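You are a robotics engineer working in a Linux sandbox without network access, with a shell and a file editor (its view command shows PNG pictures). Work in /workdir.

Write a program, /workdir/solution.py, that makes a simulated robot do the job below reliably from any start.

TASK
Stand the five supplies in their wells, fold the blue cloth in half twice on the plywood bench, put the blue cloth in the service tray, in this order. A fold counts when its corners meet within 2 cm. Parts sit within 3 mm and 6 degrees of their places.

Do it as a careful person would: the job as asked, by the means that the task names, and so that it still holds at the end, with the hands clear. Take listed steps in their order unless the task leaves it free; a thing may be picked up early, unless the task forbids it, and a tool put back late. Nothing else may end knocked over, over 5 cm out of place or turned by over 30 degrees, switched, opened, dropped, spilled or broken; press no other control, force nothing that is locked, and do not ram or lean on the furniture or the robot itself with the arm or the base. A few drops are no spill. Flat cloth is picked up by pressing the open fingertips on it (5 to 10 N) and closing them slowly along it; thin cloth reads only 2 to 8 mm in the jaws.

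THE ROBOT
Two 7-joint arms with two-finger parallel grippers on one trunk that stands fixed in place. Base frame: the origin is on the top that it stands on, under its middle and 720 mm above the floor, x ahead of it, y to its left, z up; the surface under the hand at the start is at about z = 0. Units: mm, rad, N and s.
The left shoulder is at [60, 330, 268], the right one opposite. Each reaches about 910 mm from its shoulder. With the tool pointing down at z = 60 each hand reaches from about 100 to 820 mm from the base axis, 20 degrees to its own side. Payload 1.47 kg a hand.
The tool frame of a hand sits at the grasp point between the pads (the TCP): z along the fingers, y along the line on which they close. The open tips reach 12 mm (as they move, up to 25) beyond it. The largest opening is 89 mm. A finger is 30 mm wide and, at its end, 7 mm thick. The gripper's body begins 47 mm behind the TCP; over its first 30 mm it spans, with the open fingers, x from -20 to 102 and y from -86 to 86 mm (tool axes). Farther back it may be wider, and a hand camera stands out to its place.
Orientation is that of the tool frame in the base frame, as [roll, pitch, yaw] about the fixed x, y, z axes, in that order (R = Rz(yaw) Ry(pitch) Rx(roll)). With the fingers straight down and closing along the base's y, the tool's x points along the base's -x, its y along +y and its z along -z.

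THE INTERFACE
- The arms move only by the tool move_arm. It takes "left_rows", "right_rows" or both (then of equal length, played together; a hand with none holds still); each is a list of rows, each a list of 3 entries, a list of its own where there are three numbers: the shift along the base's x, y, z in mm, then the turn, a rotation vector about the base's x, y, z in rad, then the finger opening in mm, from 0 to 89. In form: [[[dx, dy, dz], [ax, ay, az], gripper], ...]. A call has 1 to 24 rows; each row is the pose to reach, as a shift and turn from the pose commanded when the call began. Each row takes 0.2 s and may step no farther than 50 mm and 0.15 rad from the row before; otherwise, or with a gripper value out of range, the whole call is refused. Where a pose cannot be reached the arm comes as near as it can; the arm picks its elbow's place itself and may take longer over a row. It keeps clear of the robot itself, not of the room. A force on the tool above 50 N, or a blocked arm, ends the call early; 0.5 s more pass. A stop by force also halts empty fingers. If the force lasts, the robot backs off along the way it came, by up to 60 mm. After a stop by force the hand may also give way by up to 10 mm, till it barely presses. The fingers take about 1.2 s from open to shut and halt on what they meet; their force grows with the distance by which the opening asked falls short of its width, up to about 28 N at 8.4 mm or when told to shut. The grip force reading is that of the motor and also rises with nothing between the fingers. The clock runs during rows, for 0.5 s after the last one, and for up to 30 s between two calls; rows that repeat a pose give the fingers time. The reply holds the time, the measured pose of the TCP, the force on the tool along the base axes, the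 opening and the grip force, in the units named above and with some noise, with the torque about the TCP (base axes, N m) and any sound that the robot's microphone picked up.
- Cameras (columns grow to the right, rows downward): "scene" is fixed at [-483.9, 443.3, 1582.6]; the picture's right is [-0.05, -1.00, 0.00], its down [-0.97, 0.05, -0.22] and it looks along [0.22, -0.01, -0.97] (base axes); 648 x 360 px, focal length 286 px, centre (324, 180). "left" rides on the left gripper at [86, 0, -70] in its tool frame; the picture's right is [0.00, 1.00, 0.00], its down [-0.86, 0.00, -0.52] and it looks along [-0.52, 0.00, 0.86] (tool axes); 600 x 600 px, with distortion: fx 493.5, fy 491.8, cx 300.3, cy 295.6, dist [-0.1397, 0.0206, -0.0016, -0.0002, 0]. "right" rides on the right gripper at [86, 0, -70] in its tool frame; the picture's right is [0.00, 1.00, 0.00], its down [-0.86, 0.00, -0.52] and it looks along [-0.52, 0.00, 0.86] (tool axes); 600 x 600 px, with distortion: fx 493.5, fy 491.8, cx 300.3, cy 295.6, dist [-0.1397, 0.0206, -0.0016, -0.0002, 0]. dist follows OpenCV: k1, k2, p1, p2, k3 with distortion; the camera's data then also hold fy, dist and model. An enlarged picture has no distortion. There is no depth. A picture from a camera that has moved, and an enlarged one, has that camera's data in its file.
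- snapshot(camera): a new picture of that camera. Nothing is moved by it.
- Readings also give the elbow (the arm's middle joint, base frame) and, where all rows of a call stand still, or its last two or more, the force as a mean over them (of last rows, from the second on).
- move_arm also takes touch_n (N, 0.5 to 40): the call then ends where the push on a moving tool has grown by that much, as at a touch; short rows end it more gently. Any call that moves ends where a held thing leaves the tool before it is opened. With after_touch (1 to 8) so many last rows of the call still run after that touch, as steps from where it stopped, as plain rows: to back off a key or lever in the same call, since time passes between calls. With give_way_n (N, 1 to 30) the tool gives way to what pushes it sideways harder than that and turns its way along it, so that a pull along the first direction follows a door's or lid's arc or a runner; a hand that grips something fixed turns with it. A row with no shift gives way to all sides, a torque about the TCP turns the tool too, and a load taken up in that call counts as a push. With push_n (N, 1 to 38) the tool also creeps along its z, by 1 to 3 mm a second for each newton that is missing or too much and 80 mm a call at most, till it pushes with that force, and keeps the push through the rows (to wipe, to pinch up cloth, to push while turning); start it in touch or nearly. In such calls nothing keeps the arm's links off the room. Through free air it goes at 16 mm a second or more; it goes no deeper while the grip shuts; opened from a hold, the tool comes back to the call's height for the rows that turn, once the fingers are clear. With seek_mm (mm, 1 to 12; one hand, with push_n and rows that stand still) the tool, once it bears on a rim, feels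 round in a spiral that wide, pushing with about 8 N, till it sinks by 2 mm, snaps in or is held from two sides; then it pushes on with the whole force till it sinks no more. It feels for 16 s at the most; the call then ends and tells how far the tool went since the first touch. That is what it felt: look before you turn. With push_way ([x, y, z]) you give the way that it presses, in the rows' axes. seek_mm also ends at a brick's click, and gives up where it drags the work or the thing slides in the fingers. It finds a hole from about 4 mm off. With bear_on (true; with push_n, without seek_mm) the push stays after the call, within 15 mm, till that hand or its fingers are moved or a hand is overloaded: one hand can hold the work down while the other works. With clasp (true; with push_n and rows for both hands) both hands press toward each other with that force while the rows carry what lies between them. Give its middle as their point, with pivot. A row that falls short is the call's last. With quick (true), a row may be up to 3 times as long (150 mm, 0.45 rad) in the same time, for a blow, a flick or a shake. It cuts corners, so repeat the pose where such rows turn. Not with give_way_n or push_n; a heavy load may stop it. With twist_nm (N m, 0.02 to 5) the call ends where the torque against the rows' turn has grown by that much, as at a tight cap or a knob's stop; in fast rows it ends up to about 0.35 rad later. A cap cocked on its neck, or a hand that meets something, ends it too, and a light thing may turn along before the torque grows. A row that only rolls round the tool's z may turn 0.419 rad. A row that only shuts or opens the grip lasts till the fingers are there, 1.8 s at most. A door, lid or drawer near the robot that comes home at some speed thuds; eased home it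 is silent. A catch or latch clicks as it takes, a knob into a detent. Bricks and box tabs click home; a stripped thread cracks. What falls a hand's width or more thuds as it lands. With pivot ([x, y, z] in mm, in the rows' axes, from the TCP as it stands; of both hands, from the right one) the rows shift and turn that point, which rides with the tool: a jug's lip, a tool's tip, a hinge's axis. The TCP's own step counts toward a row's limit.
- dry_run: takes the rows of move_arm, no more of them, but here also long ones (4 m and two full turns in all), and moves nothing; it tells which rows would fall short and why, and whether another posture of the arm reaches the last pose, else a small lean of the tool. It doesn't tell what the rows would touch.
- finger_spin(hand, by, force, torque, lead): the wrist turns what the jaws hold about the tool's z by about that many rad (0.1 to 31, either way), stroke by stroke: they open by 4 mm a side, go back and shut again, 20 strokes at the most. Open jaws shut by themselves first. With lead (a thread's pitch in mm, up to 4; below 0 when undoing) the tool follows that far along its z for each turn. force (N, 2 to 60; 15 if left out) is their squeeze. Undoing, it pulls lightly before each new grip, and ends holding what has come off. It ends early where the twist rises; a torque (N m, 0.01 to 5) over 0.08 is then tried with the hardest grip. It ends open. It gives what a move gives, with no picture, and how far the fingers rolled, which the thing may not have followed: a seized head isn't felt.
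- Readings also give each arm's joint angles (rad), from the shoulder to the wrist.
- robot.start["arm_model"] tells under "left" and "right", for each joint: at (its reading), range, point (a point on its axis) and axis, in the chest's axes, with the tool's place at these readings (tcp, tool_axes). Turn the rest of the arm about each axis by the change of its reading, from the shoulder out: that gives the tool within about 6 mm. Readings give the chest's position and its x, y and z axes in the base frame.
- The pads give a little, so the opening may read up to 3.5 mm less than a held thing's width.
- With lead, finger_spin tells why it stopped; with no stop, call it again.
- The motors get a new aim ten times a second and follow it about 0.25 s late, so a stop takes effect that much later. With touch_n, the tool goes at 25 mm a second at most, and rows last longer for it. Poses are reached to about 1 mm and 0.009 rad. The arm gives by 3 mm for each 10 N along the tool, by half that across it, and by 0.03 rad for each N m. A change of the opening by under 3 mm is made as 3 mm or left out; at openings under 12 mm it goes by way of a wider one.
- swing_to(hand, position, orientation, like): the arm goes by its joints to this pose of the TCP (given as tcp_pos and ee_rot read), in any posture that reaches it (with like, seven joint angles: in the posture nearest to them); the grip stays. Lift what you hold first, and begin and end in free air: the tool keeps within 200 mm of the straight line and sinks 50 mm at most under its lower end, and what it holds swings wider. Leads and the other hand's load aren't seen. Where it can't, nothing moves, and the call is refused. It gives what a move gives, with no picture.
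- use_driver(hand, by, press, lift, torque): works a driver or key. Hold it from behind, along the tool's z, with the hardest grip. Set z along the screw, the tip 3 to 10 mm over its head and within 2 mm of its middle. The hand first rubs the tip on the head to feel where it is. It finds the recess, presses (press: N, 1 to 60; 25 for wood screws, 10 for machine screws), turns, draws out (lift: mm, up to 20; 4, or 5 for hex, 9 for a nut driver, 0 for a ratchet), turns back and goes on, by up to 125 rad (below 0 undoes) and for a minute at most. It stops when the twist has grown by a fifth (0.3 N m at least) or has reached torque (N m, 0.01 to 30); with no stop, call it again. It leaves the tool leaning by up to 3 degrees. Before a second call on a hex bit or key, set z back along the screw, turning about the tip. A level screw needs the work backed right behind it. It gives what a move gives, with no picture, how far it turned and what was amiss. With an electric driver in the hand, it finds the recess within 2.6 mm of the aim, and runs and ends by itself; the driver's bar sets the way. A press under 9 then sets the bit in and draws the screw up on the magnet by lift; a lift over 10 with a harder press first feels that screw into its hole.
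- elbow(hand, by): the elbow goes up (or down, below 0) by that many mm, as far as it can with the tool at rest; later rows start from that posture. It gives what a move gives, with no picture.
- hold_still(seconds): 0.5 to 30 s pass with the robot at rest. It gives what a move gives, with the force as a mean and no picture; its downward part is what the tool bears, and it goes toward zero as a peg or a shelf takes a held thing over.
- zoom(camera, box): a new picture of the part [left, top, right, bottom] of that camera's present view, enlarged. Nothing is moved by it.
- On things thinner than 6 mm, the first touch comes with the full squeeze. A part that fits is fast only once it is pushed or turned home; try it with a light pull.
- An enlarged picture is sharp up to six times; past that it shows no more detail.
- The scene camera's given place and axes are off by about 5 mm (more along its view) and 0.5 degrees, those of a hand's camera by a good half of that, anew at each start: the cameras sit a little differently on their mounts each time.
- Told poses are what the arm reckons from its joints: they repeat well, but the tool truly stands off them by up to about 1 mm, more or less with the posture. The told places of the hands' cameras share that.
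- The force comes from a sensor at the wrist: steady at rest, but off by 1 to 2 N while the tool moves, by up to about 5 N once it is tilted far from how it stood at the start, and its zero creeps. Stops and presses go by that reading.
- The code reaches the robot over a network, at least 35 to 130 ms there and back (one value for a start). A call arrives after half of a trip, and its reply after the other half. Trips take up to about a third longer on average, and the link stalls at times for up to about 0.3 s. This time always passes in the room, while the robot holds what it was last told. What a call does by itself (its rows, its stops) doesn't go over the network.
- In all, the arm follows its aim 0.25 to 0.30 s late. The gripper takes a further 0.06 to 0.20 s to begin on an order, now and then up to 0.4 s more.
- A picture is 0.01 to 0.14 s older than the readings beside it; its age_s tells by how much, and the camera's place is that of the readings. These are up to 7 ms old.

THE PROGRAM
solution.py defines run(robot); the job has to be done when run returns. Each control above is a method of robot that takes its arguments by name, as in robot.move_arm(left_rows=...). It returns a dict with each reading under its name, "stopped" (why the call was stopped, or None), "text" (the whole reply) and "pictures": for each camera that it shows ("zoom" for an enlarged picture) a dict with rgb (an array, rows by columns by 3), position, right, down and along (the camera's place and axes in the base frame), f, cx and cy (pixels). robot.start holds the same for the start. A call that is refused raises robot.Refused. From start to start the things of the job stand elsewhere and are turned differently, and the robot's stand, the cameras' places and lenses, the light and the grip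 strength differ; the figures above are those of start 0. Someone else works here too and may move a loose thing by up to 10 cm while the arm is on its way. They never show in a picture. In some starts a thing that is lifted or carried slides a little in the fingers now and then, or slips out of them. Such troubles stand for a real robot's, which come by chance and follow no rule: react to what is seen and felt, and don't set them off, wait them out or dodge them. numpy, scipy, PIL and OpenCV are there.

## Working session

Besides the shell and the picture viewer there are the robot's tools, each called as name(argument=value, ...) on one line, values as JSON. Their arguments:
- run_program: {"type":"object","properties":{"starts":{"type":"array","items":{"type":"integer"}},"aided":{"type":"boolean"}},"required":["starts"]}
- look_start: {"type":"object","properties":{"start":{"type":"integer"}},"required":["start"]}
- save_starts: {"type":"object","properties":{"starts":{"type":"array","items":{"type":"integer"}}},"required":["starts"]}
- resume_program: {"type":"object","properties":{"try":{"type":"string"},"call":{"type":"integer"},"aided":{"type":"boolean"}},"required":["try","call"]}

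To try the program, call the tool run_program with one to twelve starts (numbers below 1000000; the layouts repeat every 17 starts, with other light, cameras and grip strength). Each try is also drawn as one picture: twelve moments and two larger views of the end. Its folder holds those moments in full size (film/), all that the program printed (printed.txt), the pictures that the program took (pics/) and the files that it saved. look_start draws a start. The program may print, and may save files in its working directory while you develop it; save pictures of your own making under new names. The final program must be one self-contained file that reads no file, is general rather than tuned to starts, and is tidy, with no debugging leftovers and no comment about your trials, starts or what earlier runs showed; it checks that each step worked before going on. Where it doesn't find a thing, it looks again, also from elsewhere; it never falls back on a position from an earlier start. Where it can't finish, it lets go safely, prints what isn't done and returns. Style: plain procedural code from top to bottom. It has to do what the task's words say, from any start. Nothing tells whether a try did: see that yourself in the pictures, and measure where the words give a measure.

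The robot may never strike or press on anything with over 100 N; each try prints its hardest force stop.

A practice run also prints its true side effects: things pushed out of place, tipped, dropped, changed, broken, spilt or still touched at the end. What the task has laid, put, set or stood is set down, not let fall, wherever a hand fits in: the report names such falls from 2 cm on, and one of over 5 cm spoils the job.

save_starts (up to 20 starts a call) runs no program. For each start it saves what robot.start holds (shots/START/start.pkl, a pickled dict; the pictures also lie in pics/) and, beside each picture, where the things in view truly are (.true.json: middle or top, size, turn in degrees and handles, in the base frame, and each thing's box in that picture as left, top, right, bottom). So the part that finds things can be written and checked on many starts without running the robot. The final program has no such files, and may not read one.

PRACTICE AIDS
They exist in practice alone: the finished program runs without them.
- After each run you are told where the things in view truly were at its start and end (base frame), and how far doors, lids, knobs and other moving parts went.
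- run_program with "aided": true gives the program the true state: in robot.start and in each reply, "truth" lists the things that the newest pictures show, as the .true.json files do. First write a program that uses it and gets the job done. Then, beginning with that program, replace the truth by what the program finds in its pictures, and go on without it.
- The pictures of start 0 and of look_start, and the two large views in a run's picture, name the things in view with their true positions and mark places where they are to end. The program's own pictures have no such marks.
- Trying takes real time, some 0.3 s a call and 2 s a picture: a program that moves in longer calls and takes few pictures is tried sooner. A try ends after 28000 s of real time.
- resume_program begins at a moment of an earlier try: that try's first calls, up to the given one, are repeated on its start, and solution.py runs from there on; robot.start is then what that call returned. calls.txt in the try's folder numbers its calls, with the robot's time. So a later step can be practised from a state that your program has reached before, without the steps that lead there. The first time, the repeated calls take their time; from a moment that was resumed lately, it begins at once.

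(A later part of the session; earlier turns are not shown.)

```bash
cd /workdir; python3 dev/errs2.py '117_*'; for s in 124 125 126 127 128 129 130 131 132 133 134 135; do echo "== $s"; cut -c1-170 runs/117_start$s/printed.txt | head -60; done | head -330
```

```text
117_start124
    215 folded L( 14, -1,  5) R(  2,-18,  1)  18  sides [337 165 340 165.] [8,1,2,2] 55
    230 rawstr L( 13, -1,  5) R(  4,-16,  1)  17  sides [165 339 167 337.] [1,1,4,10] 5
    253 strip  L( 14,  0,  3) R(  3,-25,  1)  25  sides [163 338 166 336.] [0,2,4,8] 55  misfit 8.0  pinche 3.6 3.6
    290 rawsqu TL(  2, -3, 13) BL(  4,  0,  1) BR( -4, -0,  2) TR( -2, -3,  1) max  13 flat   7  sides [175 173 167 170.] [2,6,2,7] 29
    312 square TL(  1, -6,  9) BL(  4,  1,  1) BR( -4, -1,  2) TR( -2, -2,  1) max  10 flat   8  sides [175 173 169 168.] [5,9,2,5] 29  misfit 8.9  sides [175 172 168 170.] [5,9,2,5] 29  corner 3.6
    354 tray   TL(  2, -6, 14) BL(  4, -1,  6) BR( -4,  1,  7) TR(  0,  0,  5) max  11 flat   9  in tra  [173 173 163 167.] [3,4,3,4]
117_start125
    195 folded L( 16,-13, 16) R(  0, -5,  6)  26  sides [333 166 338 165.] [3,2,2,2] 55
    211 rawstr L( 18,-11, 16) R(  2, -5,  6)  26  sides [166 338 166 333.] [1,1,2,5] 55
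    235 strip  L( 14, -8, 15) R(  3, -7,  2)  22  sides [165 339 163 335.] [1,1,2,7] 55  misfit 6.5  pinche 3.9 2.8  pinche 3.9 3.7
    288 rawsqu TL( -4,-13, 18) BL(  2,  1,  6) BR( -2, -1,  3) TR(  6,-13,  1) max  20 flat  16  sides [167 170 162 173.] [1,2,1,0] 28
    311 square TL( -6,-13, 16) BL(  2,  2,  4) BR( -2, -2,  2) TR(  4,-13,  1) max  21 flat  17  sides [167 169 167 170.] [1,5,0,1] 28  misfit 4.6  sides [169 168 167 170.] [3,5,0,1] 28  corner 6.4
    352 tray   TL(-11,-15, 20) BL(  1,  1, 10) BR( -1, -1,  8) TR(  8,-11,  6) max  24 flat  20  in tra  [179 175 166 178.] [7,1,8,1]
117_start126
117_start127
117_start128
    204 folded L( 10, -4,  6) R( -5,-11, 13)  18  sides [332 163 339 165.] [1,2,2,1] 55
    219 rawstr L(  9, -3,  6) R( -5,-12, 13)  18  sides [163 339 166 332.] [2,2,1,2] 55
    243 strip  L( 13, -1,  5) R(  0, -8,  4)  14  sides [161 338 166 333.] [1,16,1,2] 5  misfit 15.6
117_start129
117_start130
    222 folded L( 17,-15, 18) R( -3,-16, 11)  29  sides [333 166 339 167.] [4,2,2,1] 56
    238 rawstr L( 19,-12, 18) R( -1,-16, 10)  29  sides [166 338 168 332.] [2,1,1,5] 56
    263 strip  L( 19,-10, 17) R(  3, -6, 11)  27  sides [166 339 168 339.] [1,2,1,4] 56  misfit 4.5  pinche 3.7 3.7
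    300 rawsqu TL(-13, -9, 19) BL(  1,  0,  5) BR( -1, -0,  4) TR(  4,-12,  1) max  25 flat  17  sides [168 173 170 170.] [2,1,2,5] 28
    319 square TL(-10, -6, 15) BL(  2,  1,  5) BR( -2, -1,  3) TR(  3,-12,  1) max  20 flat  14  sides [168 173 170 169.] [2,3,2,5] 28  misfit 4.9  sides [169 172 170 170.] [2,2,1,5] 28  corner 3.7
    362 tray   TL( -9, -5, 20) BL(  1,  0, 10) BR( -1, -0,  8) TR(  3, -9,  5) max  20 flat  13  in tra  [169 171 165 173.] [2,1,3,4]
117_start131
    194 folded L(  4, -6, -3) R( -3,-30,  2)  30  sides [329 167 340 167.] [0,0,2,1] 55
    210 rawstr L(  4, -4, -3) R( -2,-30,  2)  30  sides [166 340 168 328.] [1,1,1,0] 55
    235 strip  L(  4, -7, -7) R( -4,-10,  2)  11  sides [163 338 168 331.] [1,1,1,2] 55  misfit 2.1  pinche 3.5 4.8
    278 rawsqu TL( -3,  1, 13) BL( -2,  3, 12) BR(  2, -3,  3) TR( -3, -7,  2) max  14 flat  10  sides [169 172 169 172.] [1,0,3,1] 29
    298 square TL( -4,  0, 10) BL( -2,  2, 11) BR(  2, -2,  3) TR( -4, -6,  2) max  13 flat   9  sides [166 173 170 170.] [0,3,2,1] 28  misfit 5.4  sides [167 172 170 171.] [2,3,2,1] 28  corner 4.5
    341 tray   TL( -4, -1, 15) BL( -0,  2, 16) BR(  0, -2,  8) TR( -2, -4,  6) max  12 flat   6  in tra  [170 176 138 165.] [4,2,5,2]
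    344 tray   TL( -4, -1, 15) BL( -0,  2, 16) BR(  0, -2,  8) TR( -2, -4,  6) max  12 flat   6  in tra  [171 176 138 164.] [3,2,6,1]
117_start132
117_start133
117_start134
117_start135
== 124
stowed True
== 125
stowed True
== 126
late
== 127
late
== 128
late
== 129
late
== 130
stowed True
== 131
late
== 132
late
== 133
late
== 134
late
== 135
late
```

```bash
cd /workdir; cat src/6_cloth.py src/9_main.py
```

```text
# ---------------------------------------------------------------- spreading the cloth

# What the jaws read at the least with a firm hold on the cloth, and with a hold on two layers.
FIRM, TWO_LAYERS = 1.75, 3.4


def pinch_pose(hand, at, ridge, width):
    """Open fingertips on the bench at a place, set to raise a ridge along a direction."""
    toward = unit(ridge) * np.sign(ridge @ (at - shoulder(hand)))
    p = leaning(hand, (*at, 0), [0, 0, tip_length(width)], heading(ridge), toward, 0, width)
    return shifted(p, toward * min(13, 60 * size(p[3:5])), -tip_height(p))


def press(paths, push):
    """Goes through poses while pressing down; a hair's shift from row to row keeps each of them at its time."""
    move({hand: [shifted(p, U * 0.03 * k) for k, p in enumerate(path)] for hand, path in paths.items()}, push_n=push, push_way=[0, 0, -1])


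def press_down(poses, push):
    """Sets the fingertips down and waits till they press."""
    move({hand: [shifted(p, up=45), shifted(p, up=7)] for hand, p in poses.items()}, step=30)
    press({hand: [pose(hand)] * 9 for hand in poses}, push)


def closing(width):
    return [*np.arange(width, 12, -3.5), *[0] * 6]


def note_hold(hand):
    S['hold'][hand] = np.array([-np.clip(axes(pose(hand))[2, 0] * 40, -12, 12), 0, 22])


def holds_cloth(hand):
    return S['grip'][hand] == 0 and opening(hand) > 1.1


def held_at(hand):
    p = pose(hand)
    return p[:3] + axes(p) @ S['hold'][hand]


def carrying(hand, at, z, yaw, least=0, toward=None):
    """The pose that has the pinched cloth at a place; the right wrist stays far enough out to keep its elbow off the wall."""
    inward = shoulder(hand) - at
    if hand == 'right' and size(inward) < 410:
        toward, least = inward, np.arcsin(min((410 - size(inward)) / 270, 0.7)) / DEG
    return leaning(hand, (*at, z), S['hold'][hand], yaw, toward, least)


def move_pairs(pairs, step=38):
    return move({hand: [pair[hand] for pair in pairs] for hand in HANDS}, step=step) and all(map(holds_cloth, HANDS))


def let_go(hand, outward=np.zeros(2)):
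    """Lowers what the hand has pinched, and opens while drawing off, so that neither finger drags the cloth."""
    p = shifted(pose(hand), up=min(0, 4 - tip_height(pose(hand))))
    steps = [(0, 0, 0), (14, 6, 0), (22, 10, 0), (32, 15, 0), (32, 15, 3), (32, 17, 15), (32, 19, 40), (32, 19, 110)]
    rows = [shifted(p, outward * by, up, width) for width, by, up in steps]
    if not move({hand: [shifted(p, up=max(0, 2 - tip_height(p))) for p in rows]}):
        move({hand: [shifted(pose(hand), grip=32), rows[-1]]})


def pinch(hand, p, push):
    """Presses the open fingertips on the cloth, closes them along it and lifts it a little."""
    travel(hand, shifted(p, up=110))
    press_down({hand: p}, push)
    press({hand: [shifted(pose(hand), grip=width) for width in closing(p[6])]}, push)
    note_hold(hand)
    move({hand: [shifted(pose(hand), up=14)] * 2})
    note('   note pinched', hand, p[6], opening(hand))  #DBG


def clears_tray(p):
    """Whether the hand, with its camera and wrist, keeps off the tray and the supplies in its wells."""
    upper = [*product([102], (-18, 18), (-61, -90)), *product((-45, 45), (-45, 0, 45), (-77, -130, -190))]
    return clearance(p, {name: standing(name, well_of(name)) for name in SUPPLIES}, upper) > 5


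def pinch_at(hand, at, along, width, push):
    """Pinches up a ridge at a place, as nearly along a direction as reach and room allow; False if the hold isn't firm.

    The way round that the hand stands matters too: the other one twists the corner when the cloth is lifted."""
    turns = [0, 11, -11, 22, -22, 33, -33, 45, -45, 60, -60, 75, -75]
    turns = np.add(turns, 180) if hand == 'left' else turns[:7] + [180, 158, 202] + turns[7:]
    poses = [p for p in (pinch_pose(hand, at, way(heading(along) + turn * DEG), width) for turn in turns) if clears_tray(p)]
    note('   note clear poses', len(poses))  #DBG
    if not poses:
        return False
    pinch(hand, min(poses, key=lambda p: max(size(p[3:5]), 37 * DEG)), push)
    if opening(hand) < FIRM:
        let_go(hand)
    return holds_cloth(hand)


def take_tip(hand, tip, depth=30):
    place, inward, _ = tip
    return any(pinch_at(hand, place + inward * (depth + more), inward, 36, push) for more, push in ((0, 8), (8, 12), (14, 10)))


def take_top_layer(tip):
    """Takes only the uppermost layer near a square tip, by narrow pinches of the right hand beside its edges."""
    place, inward, _ = tip
    for side, distance, width in ((-1, 62, 20), (1, 62, 23), (0, 30, 20), (-1, 100, 28), (1, 100, 34)):
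        if holds_cloth('right'):
            let_go('right')
        along = way(heading(inward) - side * 45 * DEG)
        if pinch_at('right', place + along * distance + across(along) * side * 21, along, width, 12) and opening('right') < TWO_LAYERS:
            break
    return holds_cloth('right')


def raise_elbow():
    """Brings the right elbow back up where it has sunk toward the left arm."""
    p, elbow = pose('right'), S['frame'].T @ S['reply']['right_elbow']
    wrist = p[:2] - 247 * axes(p)[:2, 2]
    note('   note elbow', elbow, round((elbow[:2] - shoulder('right')) @ across(unit(wrist - shoulder('right')))))  #DBG
    if (elbow[:2] - shoulder('right')) @ across(unit(wrist - shoulder('right'))) > 70:
        call('elbow', hand='right', by=200)
        log(S['reply'], ['right'], 'elbow'); note('   note elbow now', S['frame'].T @ S['reply']['right_elbow'])  #DBG


def put_aside():
    """Lays down in the middle of the free bench what the hands still hold, and opens them."""
    holder = max(HANDS, key=holds_cloth)
    for hand in HANDS:
        if S['grip'][hand] == 0 and not (hand == holder and holds_cloth(hand)):
            p = shifted(pose(hand), grip=36)
            move({hand: [p, raised(p, 200)]})
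            park(hand)
    if holds_cloth(holder):
        spot = np.array([S['tray'][0], S['edge']]) + ((210, -130) if holder == 'left' else (300, -180))
        yaw = pose(holder)[5]
        move({holder: [carrying(holder, held_at(holder)[:2], 380, yaw), carrying(holder, spot + U * 50, 380, np.pi), carrying(holder, spot, 20, np.pi)]})
        let_go(holder)


def park(hand):
    travel(hand, make_pose(hand, (150, 390, 330) if hand == 'left' else (720, -200, 330), np.pi, (12 * DEG, 0), 36))


def drag_out():
    """Hangs the held cloth over the front edge and drags it onto the bench; gives its trailing corner, or None."""
    start, along = np.array([max(S['tray'][0] + 155, 490), S['edge'] + 45]), way(-80 * DEG)
    here, yaw = held_at('right')[:2], pose('right')[5]
    move({'right': [carrying('right', here, 200, yaw), carrying('right', (here + start) / 2, 430, yaw)]})
    if opening('right') < FIRM:
        return None
    move({'right': [carrying('right', start, z, np.pi) for z in (480, 250, 70)] + [carrying('right', start + along * 380, 60, np.pi)]})
    target = start + along * 110
    for drawn in range(428, 580, 48):
        move({'right': [carrying('right', start + along * drawn, 45, np.pi)]})
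        S['tag'] = 'trail'  #DBG
        outline = see_cloth('left', (*(target - U * 50), 300), target)
        if outline is not None and outline[:, 1].max() < S['edge'] - 8:
            raise_elbow()
            return min(tips_of(outline), key=lambda tip: tip[0] @ along + 100 * tip[2], default=None)
    return None


def lay_out_wide(first):
    """Lifts the cloth with both hands and drags it down flat; the right hand lets go.

    Held across, it is laid forward as a triangle; held by one edge, it is drawn back over the bench's front edge.
    False if a hand loses it or can't go on."""
    tray_u, edge, start = S['tray'][0], S['edge'], held_at('left')[:2]
    line, yaws = held_at('right')[:2] - start, np.array([pose(hand)[5] for hand in HANDS])
    span = size(line) + (np.clip(400 - size(line), 0, 15) if first else -2)
    middle = np.array([tray_u + 165, edge - 130])

    def pair(left, z, angle, yaws=(np.pi, np.pi)):
        return {'left': carrying('left', left, z, yaws[0], 14), 'right': carrying('right', left + way(angle) * span, z, yaws[1])}
    if not move_pairs([pair(start + (middle - start) * s, z, heading(line) * (1 - s) - 25 * DEG * s, yaws + (np.pi - yaws) * s)
                       for s, z in ((0, 100), (0.33, 230), (0.66, 330), (1, 380))], 45):
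        return False
    note('   note span', round(size(line)), round(span), opening('left'), opening('right'))  #DBG
    raise_elbow()
    if first or span > 335:
        end, ahead, ends = np.array([max(tray_u + 190, 510), edge - 25]), way(68 * DEG), (158 * DEG, 158 * DEG)
        laid = move_pairs([pair(end - ahead * s, z, -22 * DEG, ends) for s, z in ((350, 310), (345, 275), (220, 205), (60, 45), (0, 8))])
    else:
        ahead, ends = -V, (215 * DEG, 145 * DEG)
        laid = (move_pairs([pair(np.array([tray_u + min(190, 485 - span), edge + 40]), z, 0) for z in (380, 200, 55)], 45)
                and move_pairs([pair(S['work'] + [205, -back], z, 0, ends) for back, z in ((140, 50), (320, 45), (305, 8))]))
    if laid:
        let_go('right', ahead)
    return laid


def next_tip(outline):
    """The tip that is most likely the next corner, anticlockwise, after the one in the left hand."""
    hold = held_at('left')[:2]
    tips = [tip for tip in tips_of(outline) if size(tip[0] - hold) > 200 and 330 < size(tip[0] - shoulder('right')) < 850]
    ring = [tip for tip in tips if 262 < size(tip[0] - hold) < 340]
    next_ones = [tip for tip in ring if across(tip[0] - hold) @ (outline.mean(0) - hold) > 0]
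    return min(next_ones or ring or tips, key=lambda tip: tip[2], default=None)


def view_of_bench():
    """The cloth's outline from high over the free bench; where it isn't seen, from other places too."""
    for offset in ((365, 55), (300, -130), (500, 100)):
        outline = look_at_cloth(S['tray'] + offset, 590)
        if outline is not None:
            return outline
    return None


def handy_tips(outline):
    return sorted(tips_of(outline), key=lambda tip: not 400 < size(tip[0] - shoulder('right')) < 760)


def tumble(outline):
    """Lifts the cloth by one layer at a square tip and lays it in a loose heap, so that no layers lie together any more."""
    if take_top_layer(min(handy_tips(outline)[:4], key=lambda tip: abs(tip[2] - 0.25) - tip[0] @ (U + V) / 4000)):
        put_aside()


def shake_out(outline):
    """Finds a corner of the cloth by dragging it, then the next one by laying it out, and spreads it by these two; True if it ends laid flat."""
    corner = drag_out() if any(take_tip('right', tip) for tip in handy_tips(outline)[:2]) else None
    if corner is not None and take_tip('left', corner):
        for lay in range(3):
            if not lay_out_wide(lay == 0):
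                break
            S['tag'] = 'wide'  #DBG
            outline = view_of_bench()
            tip = None if outline is None or lay == 2 or lies_spread(outline, 70) else next_tip(outline)
            if tip is None or not take_tip('right', tip, 38) or opening('right') > TWO_LAYERS and not take_top_layer(tip):
                let_go('left')
                return True
    put_aside()
    return False


def smooth_corner(corner, inward, layers, crimp):
    """Strokes a corner outward and presses it flat; a crimp across it, which needs the hand upright, takes out its curl too."""
    yaw = heading(across(inward) * -np.sign(across(inward)[0]))
    width, inside = (26, 32) if crimp and in_reach('right', make_pose('right', (*(corner + inward * 25), 28), yaw)) else (0, 16)

    def at(further, z):
        p = leaning('right', (*(corner + inward * (inside + further)), 0), [0, 0, tip_length(width)], yaw, grip=width)
        return shifted(p, up=z - tip_height(p))
    travel('right', at(55, 70))
    move({'right': [at(55, 6.3 * layers - 1), at(2, 3.3 * layers + 2), at(0, layers + 3)]}, step=10)
    press({'right': [pose('right')] * 7}, 6)
    if width:
        press({'right': [shifted(pose('right'), grip=w) for w in closing(width)]}, 6)
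        move({'right': [shifted(pose('right'), up=2, grip=w) for w in (0, 0, 12, 18, 18, 18)]})
    move({'right': [shifted(pose('right'), up=z) for z in (10, 60)]})


# ---------------------------------------------------------------- the job

def fold_and_stow():
    """Folds the cloth twice and puts it in the tray, beginning anew where a fold isn't good; False if that never works."""
    S['cloth begun'] = S['reply']['time']
    for attempt in range(8):
        corners = fold_first(attempt > 0)
        if corners is not None:
            corners = fold_second(corners, 10.5 + 2 * attempt)
        if corners is not None and stow(corners):
            return True
    return False


def run(robot):
    S.clear()
    S.update({'robot': robot, 'reply': robot.start, 'frame': np.eye(3), 'hold': {}, 'camera error': {}, 'grip': dict.fromkeys(HANDS, 89.)})
    overview = find_tray()
    if overview is None:
        print('Nothing is done: the service tray was not found.')
        return
    travel('left', make_pose('left', (100, 330, 330), np.pi))
    calibrate('right', [(200, 260, 450, 250), (120, 100, 280, 350), (200, 200, 280, 180), (50, 110, 280, 110)])
    travel('right', make_pose('right', (720, -230, 330), np.pi))
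    calibrate('left', [(0, 60, 250, 100), (0, 106, 240, 270), (0, 180, 200, 270)], [overview])
    missing = stand_supplies()
    note('== supplies', missing, round(S['reply']['time']), list(S['tries'].values()))  #DBG
    stowed = fold_and_stow()
    park('right')
    seen = check_wells(SUPPLIES)
    take_picture('scene'); true_corners('end')  #DBG
    park('left')
    undone = [f'the {name} is not seen in its well' for name in SUPPLIES if name not in seen]
    if not stowed:
        undone.append('the cloth does not lie folded in the tray')
    print('Not done: ' + '; '.join(undone) + '.' if undone else 'The job is done.')
```

```bash
cd /workdir; cat src/7_fold.py; cat src/5_see_cloth.py; ls runs/117_start126 | head -50
```

```text
# ---------------------------------------------------------------- folding the cloth

# How far from an edge the inner fingers press to scoop it up, and by how many degrees the hands are rolled; for three tries.
SCOOPS = ((28, 1.2), (34, 1.5), (40, 1.0))
# The way of the held edge onto the far one: distance before it, height, degrees that the fingers point forward.
LANDING = ((90, 93, 22), (55, 58, 20), (20, 28, 15), (-10, 12, 5), (-10, 7, 0))
# The way of the closed corner into the tray, which leaves the square in line with it: place from its middle, height, degrees of heading.
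WAY_IN = ((100, 66, 65, 93), (40, 72, 62, 90), (-45, 72, 50, 93), (-72, 50, 40, 102), (-68, -35, 20, 127), (-65, -62, 11, 135))


def holding(hand, at, z, angle, lean, roll):
    """The pose that has a held edge at a place, leaning along it and rolled about it; it leans further outward if its reach needs that."""
    outward = unit(at - shoulder(hand)) @ np.array([way(angle), across(way(angle))]).T
    for extra in np.arange(70) * DEG:
        turns = [-lean - outward[0] * extra, roll + outward[1] * extra, angle]
        R = Rot.from_euler('yxz', turns).as_matrix() @ axes([0, 0, 0, 0, 0, np.pi])
        p = pose_with(hand, [*at, z] - R @ S['hold'][hand], R)
        p[2] += max(0, 2 - tip_height(p))
        if in_reach(hand, p):
            break
    return p


def about_finger(p, side, width, roll=0.):
    """The pose with another opening, and rolled toward the other finger, that keeps the fingertip on one side where it is."""
    sign = np.sign(axes(p)[:2, 1] @ side)
    tip = p[:3] + axes(p) @ [0, sign * max(p[6], 5) / 2, tip_length(p[6])]
    R = Rot.from_rotvec(axes(p)[:, 0] * -sign * roll).as_matrix() @ axes(p)
    lean, yaw = lean_and_yaw(R)
    at = tip - R @ [0, sign * max(width, 5) / 2, tip_length(width)]
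    return np.array([*at, *lean, p[5] + (yaw - p[5] + np.pi) % (2 * np.pi) - np.pi, width])


def scoop_pose(hand, at, along, least, width):
    """Open fingers across an edge, leaning along it, with their lowest corners on the bench at a place."""
    for lean in np.arange(least, 46, 2) * DEG:
        p = make_pose(hand, (*at, 0), heading(-along), along * lean, width)
        p[:3] -= axes(p) @ [-np.clip(60 * lean, -13, 13), 0, tip_length(width)]
        p[2] -= tip_height(p)
        if in_reach(hand, p):
            break
    return p


def lies_bare(hand, at, inward):
    """Whether the hand's camera sees no cloth on the bench just inside a place on the former edge."""
    s, d = np.meshgrid(np.arange(-8, 9), np.arange(9, 21))
    points = at + s[..., None] * across(inward) + d[..., None] * inward
    picture = take_picture(hand)
    share = np.mean(blueness_of(colours_at(picture, np.dstack([points, np.ones(s.shape)]))) > 0.1)
    note('   note bare', hand, round(share, 2), opening(hand)); true_corners('bare')  #DBG
    keep_marked('bare_' + hand, picture, np.dstack([points, np.ones(s.shape)])[[0, 0, -1, -1], [0, -1, -1, 0]])  #DBG
    return share < 0.4


def open_out(hands, inward, width=38):
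    """Lets go of a held edge: the outer fingers move off it, then the hands rise."""
    move({hand: [about_finger(pose(hand), inward, min(w, width)) for w in (12, 20, 28, 38, 38)] for hand in hands})
    move({hand: [shifted(pose(hand), up=z) for z in (10, 45)] + [backed_off(shifted(pose(hand), up=45), 50)] for hand in hands})


def scoop(poses, inward, roll):
    """Presses the inner fingers on the cloth and sweeps its edge up to them with the outer ones, which a roll brings down to the bench."""
    for hand in reversed(poses):
        travel(hand, backed_off(shifted(poses[hand], up=60), 60))
    press_down({hand: about_finger(p, inward, p[6], roll * DEG) for hand, p in poses.items()}, 7)
    press({hand: [about_finger(pose(hand), inward, width) for width in closing(p[6])] for hand, p in poses.items()}, 7)
    for hand in poses:
        note_hold(hand)


def take_edge(a, b, grips, depth, roll):
    """Scoops up all layers of the edge from corner a to corner b; a grip is a distance from its middle and a least lean along it."""
    along, middle = unit(b - a), (a + b) / 2
    inward, width = -across(along), depth + 5
    places = {hand: middle + along * offset for hand, (offset, _) in grips.items()}
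    poses = {hand: scoop_pose(hand, places[hand] + inward * (depth - width / 2), along, least, width) for hand, (_, least) in grips.items()}
    scoop(poses, inward, roll)
    S['edge grips'] = {hand: ((held_at(hand)[:2] - middle) @ along + np.sign(grips[hand][0]), p[3:5] @ along) for hand, p in poses.items()}
    S['held depth'] = np.mean([(held_at(hand)[:2] - middle) @ inward for hand in poses])
    move({hand: [shifted(pose(hand), inward * by, up) for by, up in ((0, 14), (12, 34))] for hand in poses})
    if all([lies_bare(hand, places[hand], inward) and holds_cloth(hand) for hand in poses]):
        return True
    carry_edge([(middle + inward * (S['held depth'] - 2), 6, 0)], heading(along))
    open_out(HANDS, inward)
    return False


def carry_edge(stops, angle=0., step=40):
    """Takes the held edge through stops (place of the hold's middle, height, degrees that the fingers point outward); False if a hand has lost it."""
    along = way(angle)
    move({hand: [holding(hand, middle + along * offset, z, angle, lean, roll * DEG) for middle, z, roll in stops]
          for hand, (offset, lean) in S['edge grips'].items()}, step=step)
    return all(map(holds_cloth, S['edge grips']))


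def land_edge(a, b):
    """Lays the held edge forward on the one from corner a to corner b, and lets go."""
    ahead = across(unit(b - a))
    goal = (a + b) / 2 - ahead * S['held depth']
    carry_edge([(goal - ahead * back, z, roll) for back, z, roll in LANDING], heading(b - a), 14)
    take_picture('scene'); true_corners('placed')  #DBG
    open_out(HANDS, -ahead)


def fold_forward(middle, allowed):
    """Hangs the held cloth over the bench's front edge, drags it back onto the bench and lays the held edge on the far one.

    Where more than is allowed is missing of a far corner, the cloth is laid down unfolded."""
    origin = np.array([S['work'][0] + 155 + SIDE / 2, S['edge']])
    seen = [None]
    if (carry_edge([(middle - V * 96, 220, 0), (origin - V * 100, 340, 0)])
            and carry_edge([(origin + V * v, z, 0) for v, z in ((32, 340), (32, 55), (-200, 55), (-297, 135))])
            and carry_edge([(origin - V * 228, 135, 22)], step=30)):
        seen = [corner_ahead(hand, V) for hand in HANDS]
    if None not in seen:
        (a, gap_a), (b, gap_b) = seen
        if max(gap_a, gap_b, 2 * abs(size(b - a) - 333)) < allowed:
            land_edge(a + [1, -2], b + [1, -8])
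            return True
    carry_edge([(origin + [u, v], z, 0) for u, v, z in ((10, -297, 135), (25, -292, 60), (25, -280, 7))], step=25)
    open_out(HANDS, V)
    return False


def rectangle_at(centre, sides):
    """Looks down at the folded cloth; gives its corners if it has about a width and a depth, else None."""
    outline = look_at_cloth(centre, 250 + max(sides) / 2)
    if outline is None:
        return None
    corners = corners_of(outline)
    note('   note sides', S['tag'], sides_of(corners).round(), [round(gap_at(outline, c)) for c in corners], round(area_of(outline)))  #DBG
    return corners if np.all(abs(sides_of(corners) - [*sides, *sides]) < 30) else None


def finish_fold(centre, sides, free, slack):
    """Smooths the free corners of a fold; gives all its corners, or None where its outline shows that the layers don't meet."""
    S['tag'] = 'rawstrip' if len(free) == 2 else 'rawsquare'  #DBG
    corners = rectangle_at(centre, sides)
    if corners is None:
        return None
    for k in free:
        smooth_corner(corners[k], unit(unit(corners[k - 1] - corners[k]) + unit(corners[k - 3] - corners[k])), 4 // len(free), len(free) == 1)
    S['tag'] = S['tag'][3:]  #DBG
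    corners = rectangle_at(centre, sides)
    if corners is None:
        return None
    misfit = max(*(sides_of(corners) - [*sides, *sides]), *[gap_at(S['outline'], corner) for corner in corners])
    note('   note misfit', S['tag'], round(misfit, 1))  #DBG
    return corners if misfit < slack or not within(CONTENT_AFTER) else None


def fold_first(flat):
    """Spreads the cloth, which lies flat or in a heap, and folds it in half; gives the corners of the strip, or None."""
    smoothed, scoops, turns = False, 0, 0
    while turns < 8:
        park('left')
        S['tag'] = 'bench'  #DBG
        outline = view_of_bench()
        if outline is None:
            return None
        if 'edge' not in S:
            S['edge'] = front_edge()
            S['work'] = np.array([max(S['tray'][0], 345), min(S['edge'], 368)])
        if not lies_spread(outline, 14) or scoops > 3:
            if not within(GIVE_UP_AFTER):
                return None
            if flat and area_of(outline) < 0.55 * SIDE**2:
                tumble(outline)
                flat = False
            else:
                flat = shake_out(outline)
            smoothed, scoops = False, 0
            continue
        corners = corners_of(outline)
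        b, a = corners[:2]
        bent = [corner for corner in (a, b) if gap_at(outline, corner) > 12]
        if bent and not smoothed:
            for corner in bent:
                smooth_corner(corner, unit(unit(a + b - 2 * corner) - across(unit(b - a))), 1, True)
            smoothed = True
            continue
        apart = size(b - a) / 2 - 38
        if not take_edge(a, b, {'left': (-apart, 8), 'right': (apart, 0)}, *SCOOPS[scoops % 3]):
            scoops += 1
        elif fold_forward((a + b) / 2, 14 + 4 * turns):
            park('left')
            S['tag'] = 'folded'  #DBG
            return rectangle_at(np.array([S['work'][0] + 323, S['edge'] - 150]), (SIDE, SIDE / 2))
        else:
            smoothed, turns = False, turns + 1
    return None


def carry_corner(stops):
    """Takes the right hand's pinch through stops (place, height, degrees of its heading); False if it is lost."""
    move({'right': [holding('right', at, z, angle * DEG, 0, 0) for at, z, angle in stops]}, step=16)
    take_picture('scene'); true_corners('way')  #DBG
    return holds_cloth('right')


def slide(middle, yaw, shift, turn):
    """Presses on the folded cloth with open fingers, and slides and turns it on the bench."""
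    travel('right', make_pose('right', (*middle, 104), yaw, (0, 0), 89))
    press_down({'right': make_pose('right', (*middle, 17), yaw)}, 4)
    p, rows = pose('right'), int(np.clip(max(size(shift) / 8, abs(turn) / 0.06), 12, 24))
    press({'right': [p + np.array([shift[0] * s**(1 + abs(turn)**2 / 2.5), shift[1] * s, 0, 0, 0, turn * s, 0]) for s in np.arange(1, rows + 1) / rows]}, 4)
    move({'right': [shifted(pose('right'), up=60)]})


def pinch_ridge(poses):
    press_down(poses, 6)
    keep('down', picture=take_picture('right'))  #DBG
    press({hand: [shifted(pose(hand), grip=width) for width in closing(p[6])] for hand, p in poses.items()}, 6)
    note('   note pinched napkin', opening('left'), opening('right'))  #DBG


def fold_second(corners, slack):
    """Turns the strip end-on, lifts it by its middle line so that its halves hang together, and drags it over the front edge onto the bench.

    The right hand's fingertips stand on the very edge of the lower layer, or they would take the upper one alone."""
    along, goal = unit(corners[0] - corners[1]), np.array([S['tray'][0] + 250, S['edge'] - 200])
    slide(corners.mean(0), heading(along) - 90 * DEG, goal - corners.mean(0), -90 * DEG - heading(along))
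    corners = finish_fold(goal + V * 20, (SIDE / 2, SIDE + 4), (3, 0), slack + 2)
    if corners is None:
        return None
    along = across(unit(corners[2] + corners[3] - corners[0] - corners[1]))
    middle = corners.mean(0) + across(along) * 4.5
    rim = (S['outline'][abs((S['outline'] - middle) @ across(along)) < 22] - middle) @ along
    poses = {'left': scoop_pose('left', middle + along * (np.median(rim[rim < 0]) + 10), along, 24, 36),
             'right': scoop_pose('right', middle + along * np.median(rim[rim > 0]), along, -11, 36)}
    for hand in reversed(poses):
        travel(hand, backed_off(shifted(poses[hand], up=60), 60))
    pinch_ridge(poses)
    for further, lean, width in ((0, -14, 50), (-3, -20, 56)):
        if opening('right') < 2.95:
            press({'right': [shifted(pose('right'), grip=w) for w in np.arange(12, 46, 3.5)]}, 6)
            pinch_ridge({'right': scoop_pose('right', middle + along * (np.median(rim[rim > 0]) + further), along, lean, width)})
    for hand in HANDS:
        note_hold(hand)
    S['edge grips'] = {hand: ((held_at(hand)[:2] - middle) @ along + side, poses[hand][3:5] @ along) for hand, side in zip(HANDS, (-1, 1))}
    hang = np.array([middle[0], S['edge'] + 35])
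    if carry_edge([(middle, z, 0) for z in (16, 40, 200)], heading(along), 25) and carry_edge([(hang, 200, 0), (hang, 50, 0)], 0, 35):
        take_picture('scene'); true_corners('way')  #DBG
        carry_edge([(hang - V * back, z, 0) for back, z in ((120, 45), (225, 30), (235, 7))], 0, 20)
    open_out(HANDS, V)
    park('left')
    return finish_fold(hang - V * 155, (SIDE / 2, SIDE / 2), (0,), slack)


def draw_in(corners):
    """Turns the square so that its closed corner points at the tray, and draws it in by that corner; False if that fails."""
    line, start = way(5 * DEG), compartment() + [290, 68]
    corners = np.roll(corners, 2, 0)
    for depth, roll in ((34, 6), (40, 7), (30, 8)):
        turn = heading(line) - heading(corners[2] - corners[0])
        slide(corners.mean(0), 225 * DEG - turn / 2, start - corners.mean(0), turn)
        S['tag'] = 'ready'  #DBG
        corners = rectangle_at(start - [10, 20], (SIDE / 2, SIDE / 2))
        if corners is None:
            return False
        corners = np.roll(corners, -np.argmin(corners @ line), 0)
        inward = unit(corners[2] - corners[0])
        scoop({'right': scoop_pose('right', corners[0] + inward * (depth / 2 - 2), across(inward), 0, depth + 4)}, inward, roll)
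        at = held_at('right')[:2]
        note('   note corner', opening('right'))  #DBG
        if carry_corner([(at, 25, 95), (at - line * 10, 55, 95)]):
            carry_corner([(compartment() + [u, v], z, angle) for u, v, z, angle in WAY_IN])
            open_out(['right'], unit(U + V), 20)
            return True
        open_out(['right'], line)
    return False


def stow(corners):
    """Puts the folded square in the tray; False if it isn't there folded. One that has come apart is taken out while there is time."""
    if not draw_in(corners):
        return False
    for offset in ((50, 60), (0, 110)):
        S['tag'] = 'tray'  #DBG
        outline = see_cloth('right', (*(compartment() + offset), 340), compartment())
        if outline is not None:
            corners = corners_of(outline)
            note('   note in tray', (corners - compartment()).round().tolist(), sides_of(corners).round(), [round(gap_at(outline, c)) for c in corners])  #DBG
            if abs(sides_of(corners) - SIDE / 2).max() < 24 and abs(outline - compartment()).max() < COMPARTMENT_HALF + 28:
                return True
    if outline is not None and within(CONTENT_AFTER) and any(pinch_at('right', outline.mean(0) + [0, v], U, 40, 10) for v in (0, 20)):
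        move({'right': [shifted(pose('right'), up=330)]})
        put_aside()
    return False


# ---------------------------------------------------------------- seeing the cloth

SIDE = 336


def blueness_of(colours):
    return (colours[..., 2] - colours[..., 0]) / (colours[..., 2] + colours[..., 0] + 12)


def cloth_outline(top, low):
    """The outline of the largest blue patch in a top view, or None."""
    top = cv2.GaussianBlur(top, (0, 0), 0.8)
    red, green, blue = cv2.split(top)
    blueness = blueness_of(top)
    core = ((blueness > 0.18) & (green > 1.1 * red) & (blue > 25)).astype(np.uint8)
    core = cv2.morphologyEx(core, cv2.MORPH_OPEN, disc(3))
    if core.sum() < 1500:
        return None
    bench = cv2.dilate(core, disc(31)) > cv2.dilate(core, disc(15))
    limit = np.median(blueness[bench])
    near = cv2.dilate(core, disc(13)) | cv2.morphologyEx(core, cv2.MORPH_CLOSE, disc(35))
    mask = near & (blueness > (limit + np.median(blueness[core > 0])) / 2 - 0.08)
    mask = cv2.morphologyEx(mask, cv2.MORPH_OPEN, disc(3))
    contours = cv2.findContours(mask, cv2.RETR_EXTERNAL, cv2.CHAIN_APPROX_NONE)[0]
    return max(contours, key=cv2.contourArea)[:, 0] + np.asarray(low, float)


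def area_of(outline):
    return cv2.contourArea(outline.astype(np.float32))


def tips_of(outline, radius=30):
    """The outline's tips, sharpest first, each as (place, inward direction, share of a disc that is cloth)."""
    pixels = np.round(outline - outline.min(0) + radius + 1).astype(np.int32)
    mask = np.zeros(pixels.max(0)[::-1] + radius + 2, np.float32)
    cv2.drawContours(mask, [pixels[:, None]], -1, 1, -1)
    y, x = np.mgrid[-radius:radius + 1, -radius:radius + 1].astype(np.float32)
    ring = (x * x + y * y <= radius * radius).astype(np.float32)
    share, dx, dy = [cv2.filter2D(mask, -1, k)[pixels[:, 1], pixels[:, 0]] for k in (ring / ring.sum(), ring * x, ring * y)]
    tips = []
    for i in np.argsort(share):
        if (share[i] < 0.45 or not tips) and all(size(outline[i] - tip[0]) > 30 for tip in tips):
            tips.append((outline[i], unit([dx[i], dy[i]]), share[i]))
    return tips


def fit_edge(outline, a, b):
    """The outline's straight edge near a to b, as (point, direction, share of its length that is on the line)."""
    point, along, length = (a + b) / 2, unit(b - a), size(b - a)
    for band in (14, 7, 4):
        s, off = (outline - point) @ along, (outline - point) @ across(along)
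        chosen = (abs(s) < length / 2 - 6) & (abs(off) < band)
        if chosen.sum() < 20:
            return point, along, 0
        slope, offset = np.polyfit(s[chosen], off[chosen], 1)
        point, along = point + across(along) * offset, unit(along + across(along) * slope)
    return point, along, len(np.unique(np.floor(s[chosen] / 4))) * 4 / (length - 8)


def crossing(first, second):
    return first[0] + first[1] * np.linalg.solve(np.array([first[1], -second[1]]).T, second[0] - first[0])[0]


def corner_near(outline, guess, ways, reach):
    """Where the edges meet that leave a guessed corner in two directions."""
    first, second = [fit_edge(outline, guess + along * 10, guess + along * length) for along, length in zip(ways, reach)]
    return crossing(first, second) if min(first[2], second[2]) > 0.45 and abs(first[1] @ second[1]) < 0.4 else guess


def corners_of(outline):
    """The corners of a roughly rectangular outline: front right, front left, back left, back right."""
    box = cv2.boxPoints(cv2.minAreaRect(outline.astype(np.float32))).astype(float)
    box = np.roll(box, -np.argmax([unit(box[k] - box[(k + 1) % 4]) @ U for k in range(4)]), 0)
    edges = [fit_edge(outline, box[k], box[(k + 1) % 4]) for k in range(4)]
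    if max(abs(edges[k - 1][1] @ edges[k][1]) for k in range(4)) > 0.5:
        return box
    return np.array([corner_near(outline, crossing(edges[k - 1], edges[k]), (edges[k][1], -edges[k - 1][1]), (120, 120)) for k in range(4)])


def sides_of(corners):
    """The lengths of the front, left, back and right sides."""
    return np.linalg.norm(np.roll(corners, -1, 0) - corners, axis=1)


def gap_at(outline, corner):
    """How much of a corner is missing, as where it is bent over."""
    return np.linalg.norm(outline - corner, axis=1).min()


def lies_spread(outline, slack):
    """Whether the cloth lies open, with an edge toward the front that is whole but for some slack."""
    b, a, back_left, back_right = corners_of(outline)
    along = unit(b - a)
    note('   note spread?', round(size(b - a)), round(along[1], 2), round(area_of(outline) / SIDE**2, 2), round(fit_edge(outline, a, b)[2], 2),  #DBG
         round(unit(a - back_left) @ along, 2), round(unit(b - back_right) @ along, 2), round(gap_at(outline, a)), round(gap_at(outline, b)))  #DBG
    return (abs(size(b - a) - SIDE) < slack and along[0] > 0.85 and area_of(outline) > 0.58 * SIDE**2 and fit_edge(outline, a, b)[2] > 0.5
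            and abs(unit(a - back_left) @ along) < 0.33 and abs(unit(b - back_right) @ along) < 0.33
            and max(gap_at(outline, a), gap_at(outline, b)) < 45 and a[0] < 640)


def see_cloth(hand, camera, target):
    """Looks from a place at the bench right of the tray, or into the tray; gives the cloth's outline or None."""
    travel(hand, camera_pose(hand, np.array(camera), [*target, 0], np.pi))
    picture = take_picture(hand)
    in_tray = target[0] < S['tray'][0] + TRAY_HALF[0]
    low = np.round([S['tray'][0] + (-170 if in_tray else 124), -400])
    S['view'] = top_view(picture, low, (low[0] + 640, 500), 3. + FLOOR_Z * in_tray), low
    outline = S['outline'] = cloth_outline(*S['view'])
    keep_cloth(S['tag'], picture, *S['view'], outline, corners_of(outline) if outline is not None else [])  #DBG
    return outline


def look_at_cloth(centre, height):
    return see_cloth('right', (*centre, height), centre)


def front_edge():
    """Where the plywood ends toward the front in the last view."""
    top, low = S['view']
    warmth = -np.median(blueness_of(top[:, 180:430]), 1)
    v = low[1] + np.arange(3, len(warmth) - 3)
    return v[np.argmax((warmth[:-6] - warmth[6:]) * (v > S['tray'][1] + TRAY_HALF[1]) * (np.median(top[6:, 180:430, 0], 1) > 3))]


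def corner_ahead(hand, ahead):
    """The corner of the lying cloth ahead of a hand that holds the other end, and how much of it is missing; or None."""
    side = U * (1 if hand == 'right' else -1)
    low = np.round(held_at(hand)[:2] + ahead * 155 - [130, 95])
    picture = take_picture(hand)
    top = top_view(picture, low, low + [260, 190], 1.)
    outline = cloth_outline(top, low)
    if outline is None:
        return None
    tip = outline[np.argmax(outline @ (side + ahead))]
    if top[tuple(np.clip(tip + ahead * 8 - low, 0, [259, 189]).astype(int)[::-1])].max() < 1:
        return None
    near = outline[np.linalg.norm(outline - tip, axis=1) < 55]
    corner = corner_near(outline, side * np.max(near @ side) + ahead * np.max(near @ ahead), (-side, -ahead), (100, 70))
    note('   note ahead', hand, tip, corner, round(gap_at(outline, corner), 1)); true_corners('ahead')  #DBG
    keep_marked('ahead_' + hand, picture, [[*tip, 1], [*corner, 1]])  #DBG
    return corner, gap_at(outline, corner)
K01_cal.pkl
K02_cal.pkl
K03_cal.pkl
K04_cal.pkl
K05_cal.pkl
K06_cal.pkl
K07_cal.pkl
K08_cal.pkl
K09_bench.pkl
K09_bench.png
K10_trail.pkl
K10_trail.png
K11_trail.pkl
K11_trail.png
K12_wide.pkl
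K12_wide.png
K13_bench.pkl
K13_bench.png
K14_trail.pkl
K14_trail.png
K15_wide.pkl
K15_wide.png
K16_wide.pkl
K16_wide.png
K17_wide.pkl
K17_wide.png
K18_bench.pkl
K18_bench.png
K19_trail.pkl
K19_trail.png
K20_trail.pkl
K20_trail.png
K21_trail.pkl
K21_trail.png
calls.txt
film
film.png
log.txt
pics
printed.txt
solution.py
```

```bash
cd /workdir; cat src/0_debug.py; for s in 126 127 129 132 133 134 135; do echo "== $s"; ls runs/117_start$s | grep -v '^K' | tr '\n' ' '; done
```

```text
import pickle
import numpy as np
LOG = open('log.txt', 'a', buffering=1)
np.set_printoptions(precision=1, suppress=True, linewidth=200)
def note(*a): print(*a, file=LOG)
def log(r, hs, tag=''):
    for h in hs:
        p = pose(h)
        note(f"{r['time']:6.1f} {tag} {h[0]} {p[:3]} l{np.degrees(p[3:5]).round(1)} y{np.degrees(p[5]):.0f} F{S['frame'].T@r[h+'_wrist_force']} w{r[h+'_gripper_width']} T{(S['frame'].T@r[h+'_ft_torque']*1000).round()} q{np.round(r[h+'_joint angles'],1).tolist()}")
    std = ('time:', 'left_', 'right_', 'chest', 'left joints', 'right joints', 'stops so far')
    for l in r['text'].split('\n'):
        if not l.startswith(std): note('    >>', l)
def truth(name):
    for t in S.get('truth') or []:
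        if t['name'] == name and 'centre' in t: return t
def true_corners(tag=''):
    t = truth('blue cloth')
    if not t: return None
    C = np.array(t['own_corners']) @ S['frame']
    d = [round(size(C[i] - C[j])) for i, j in ((0, 1), (1, 2), (2, 3), (3, 0), (0, 2), (1, 3))]
    note('   CLOTH', tag, round(S['reply']['time']), C.round().astype(int).tolist(), d, t['lies_open'], t['top_z']); return C
def keep(tag, **what):
    S['n'] = S.get('n', 0) + 1
    file = f"K{S['n']:02d}_{tag}"
    pickle.dump(dict(what, truth=S.get('truth'), frame=S['frame'], tray=S.get('tray')), open(file + '.pkl', 'wb'))
    return file
def keep_cloth(tag, picture, top, low, outline, marks=()):
    C = true_corners(tag)
    name = keep(tag, picture=picture)
    im = np.ascontiguousarray(top[..., ::-1].astype(np.uint8))
    at = lambda p: tuple(int(x) for x in np.asarray(p)[:2] - low)
    if outline is not None: cv2.drawContours(im, [(outline - low).astype(np.int32)[:, None]], -1, (255, 255, 255), 1)
    for p in marks: cv2.circle(im, at(p), 7, (0, 255, 255), 1)
    for p in C if C is not None else []: cv2.circle(im, at(p), 4, (0, 0, 255), -1)
    cv2.imwrite(name + '.png', im[::-1])

def true_place(name):
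    t = truth(name)
    return t and (np.array(t['centre']) @ S['frame'], t['tilt'])
def keep_marked(tag, picture, points):
    im = np.ascontiguousarray(picture['rgb'][..., ::-1])
    for q in np.nan_to_num(project(picture, points)).astype(int): cv2.circle(im, tuple(map(int, q)), 4, (0, 255, 255), 1)
    cv2.imwrite(keep(tag, picture=picture) + '.jpg', im)

def check_cans(rows):
    if 'edge' not in S: return
    body = [[x, y, z] for z, xs, ys in ((24, (-15, 15), (-20, 20)), (-20, (-15, 15), (-55, 55)), (-47, (-20, 40, 102), (-86, -43, 0, 43, 86)), (-77, (-40, 40, 105), (-86, -43, 0, 43, 86)), (-130, (-50, 0, 50), (-50, 0, 50)), (-200, (-50, 0, 50), (-50, 0, 50))) for x in xs for y in ys if not (x > 50 and abs(y) > 50)]
    for hand, ps in rows.items():
        best = (999,)
        for p in ps:
            pts = p[:3] + np.array(body) @ axes(p).T
            for name, s in SUPPLIES.items():
                gap = np.maximum(np.linalg.norm(pts[:, :2] - well_of(name), axis=1) - s[0] / 2, pts[:, 2] - s[1] - 4).min()
                if gap < best[0]: best = (round(gap), name, p[:3].round().tolist())
        if best[0] < 45: note('   note CAN', hand, best)
== 126
calls.txt film film.png log.txt pics printed.txt solution.py == 127
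calls.txt film film.png log.txt pics printed.txt solution.py == 129
calls.txt film film.png log.txt pics printed.txt solution.py == 132
calls.txt film film.png log.txt pics printed.txt solution.py == 133
calls.txt film film.png log.txt pics printed.txt solution.py == 134
calls.txt film film.png log.txt pics printed.txt solution.py == 135
calls.txt film film.png log.txt pics printed.txt solution.py 
```

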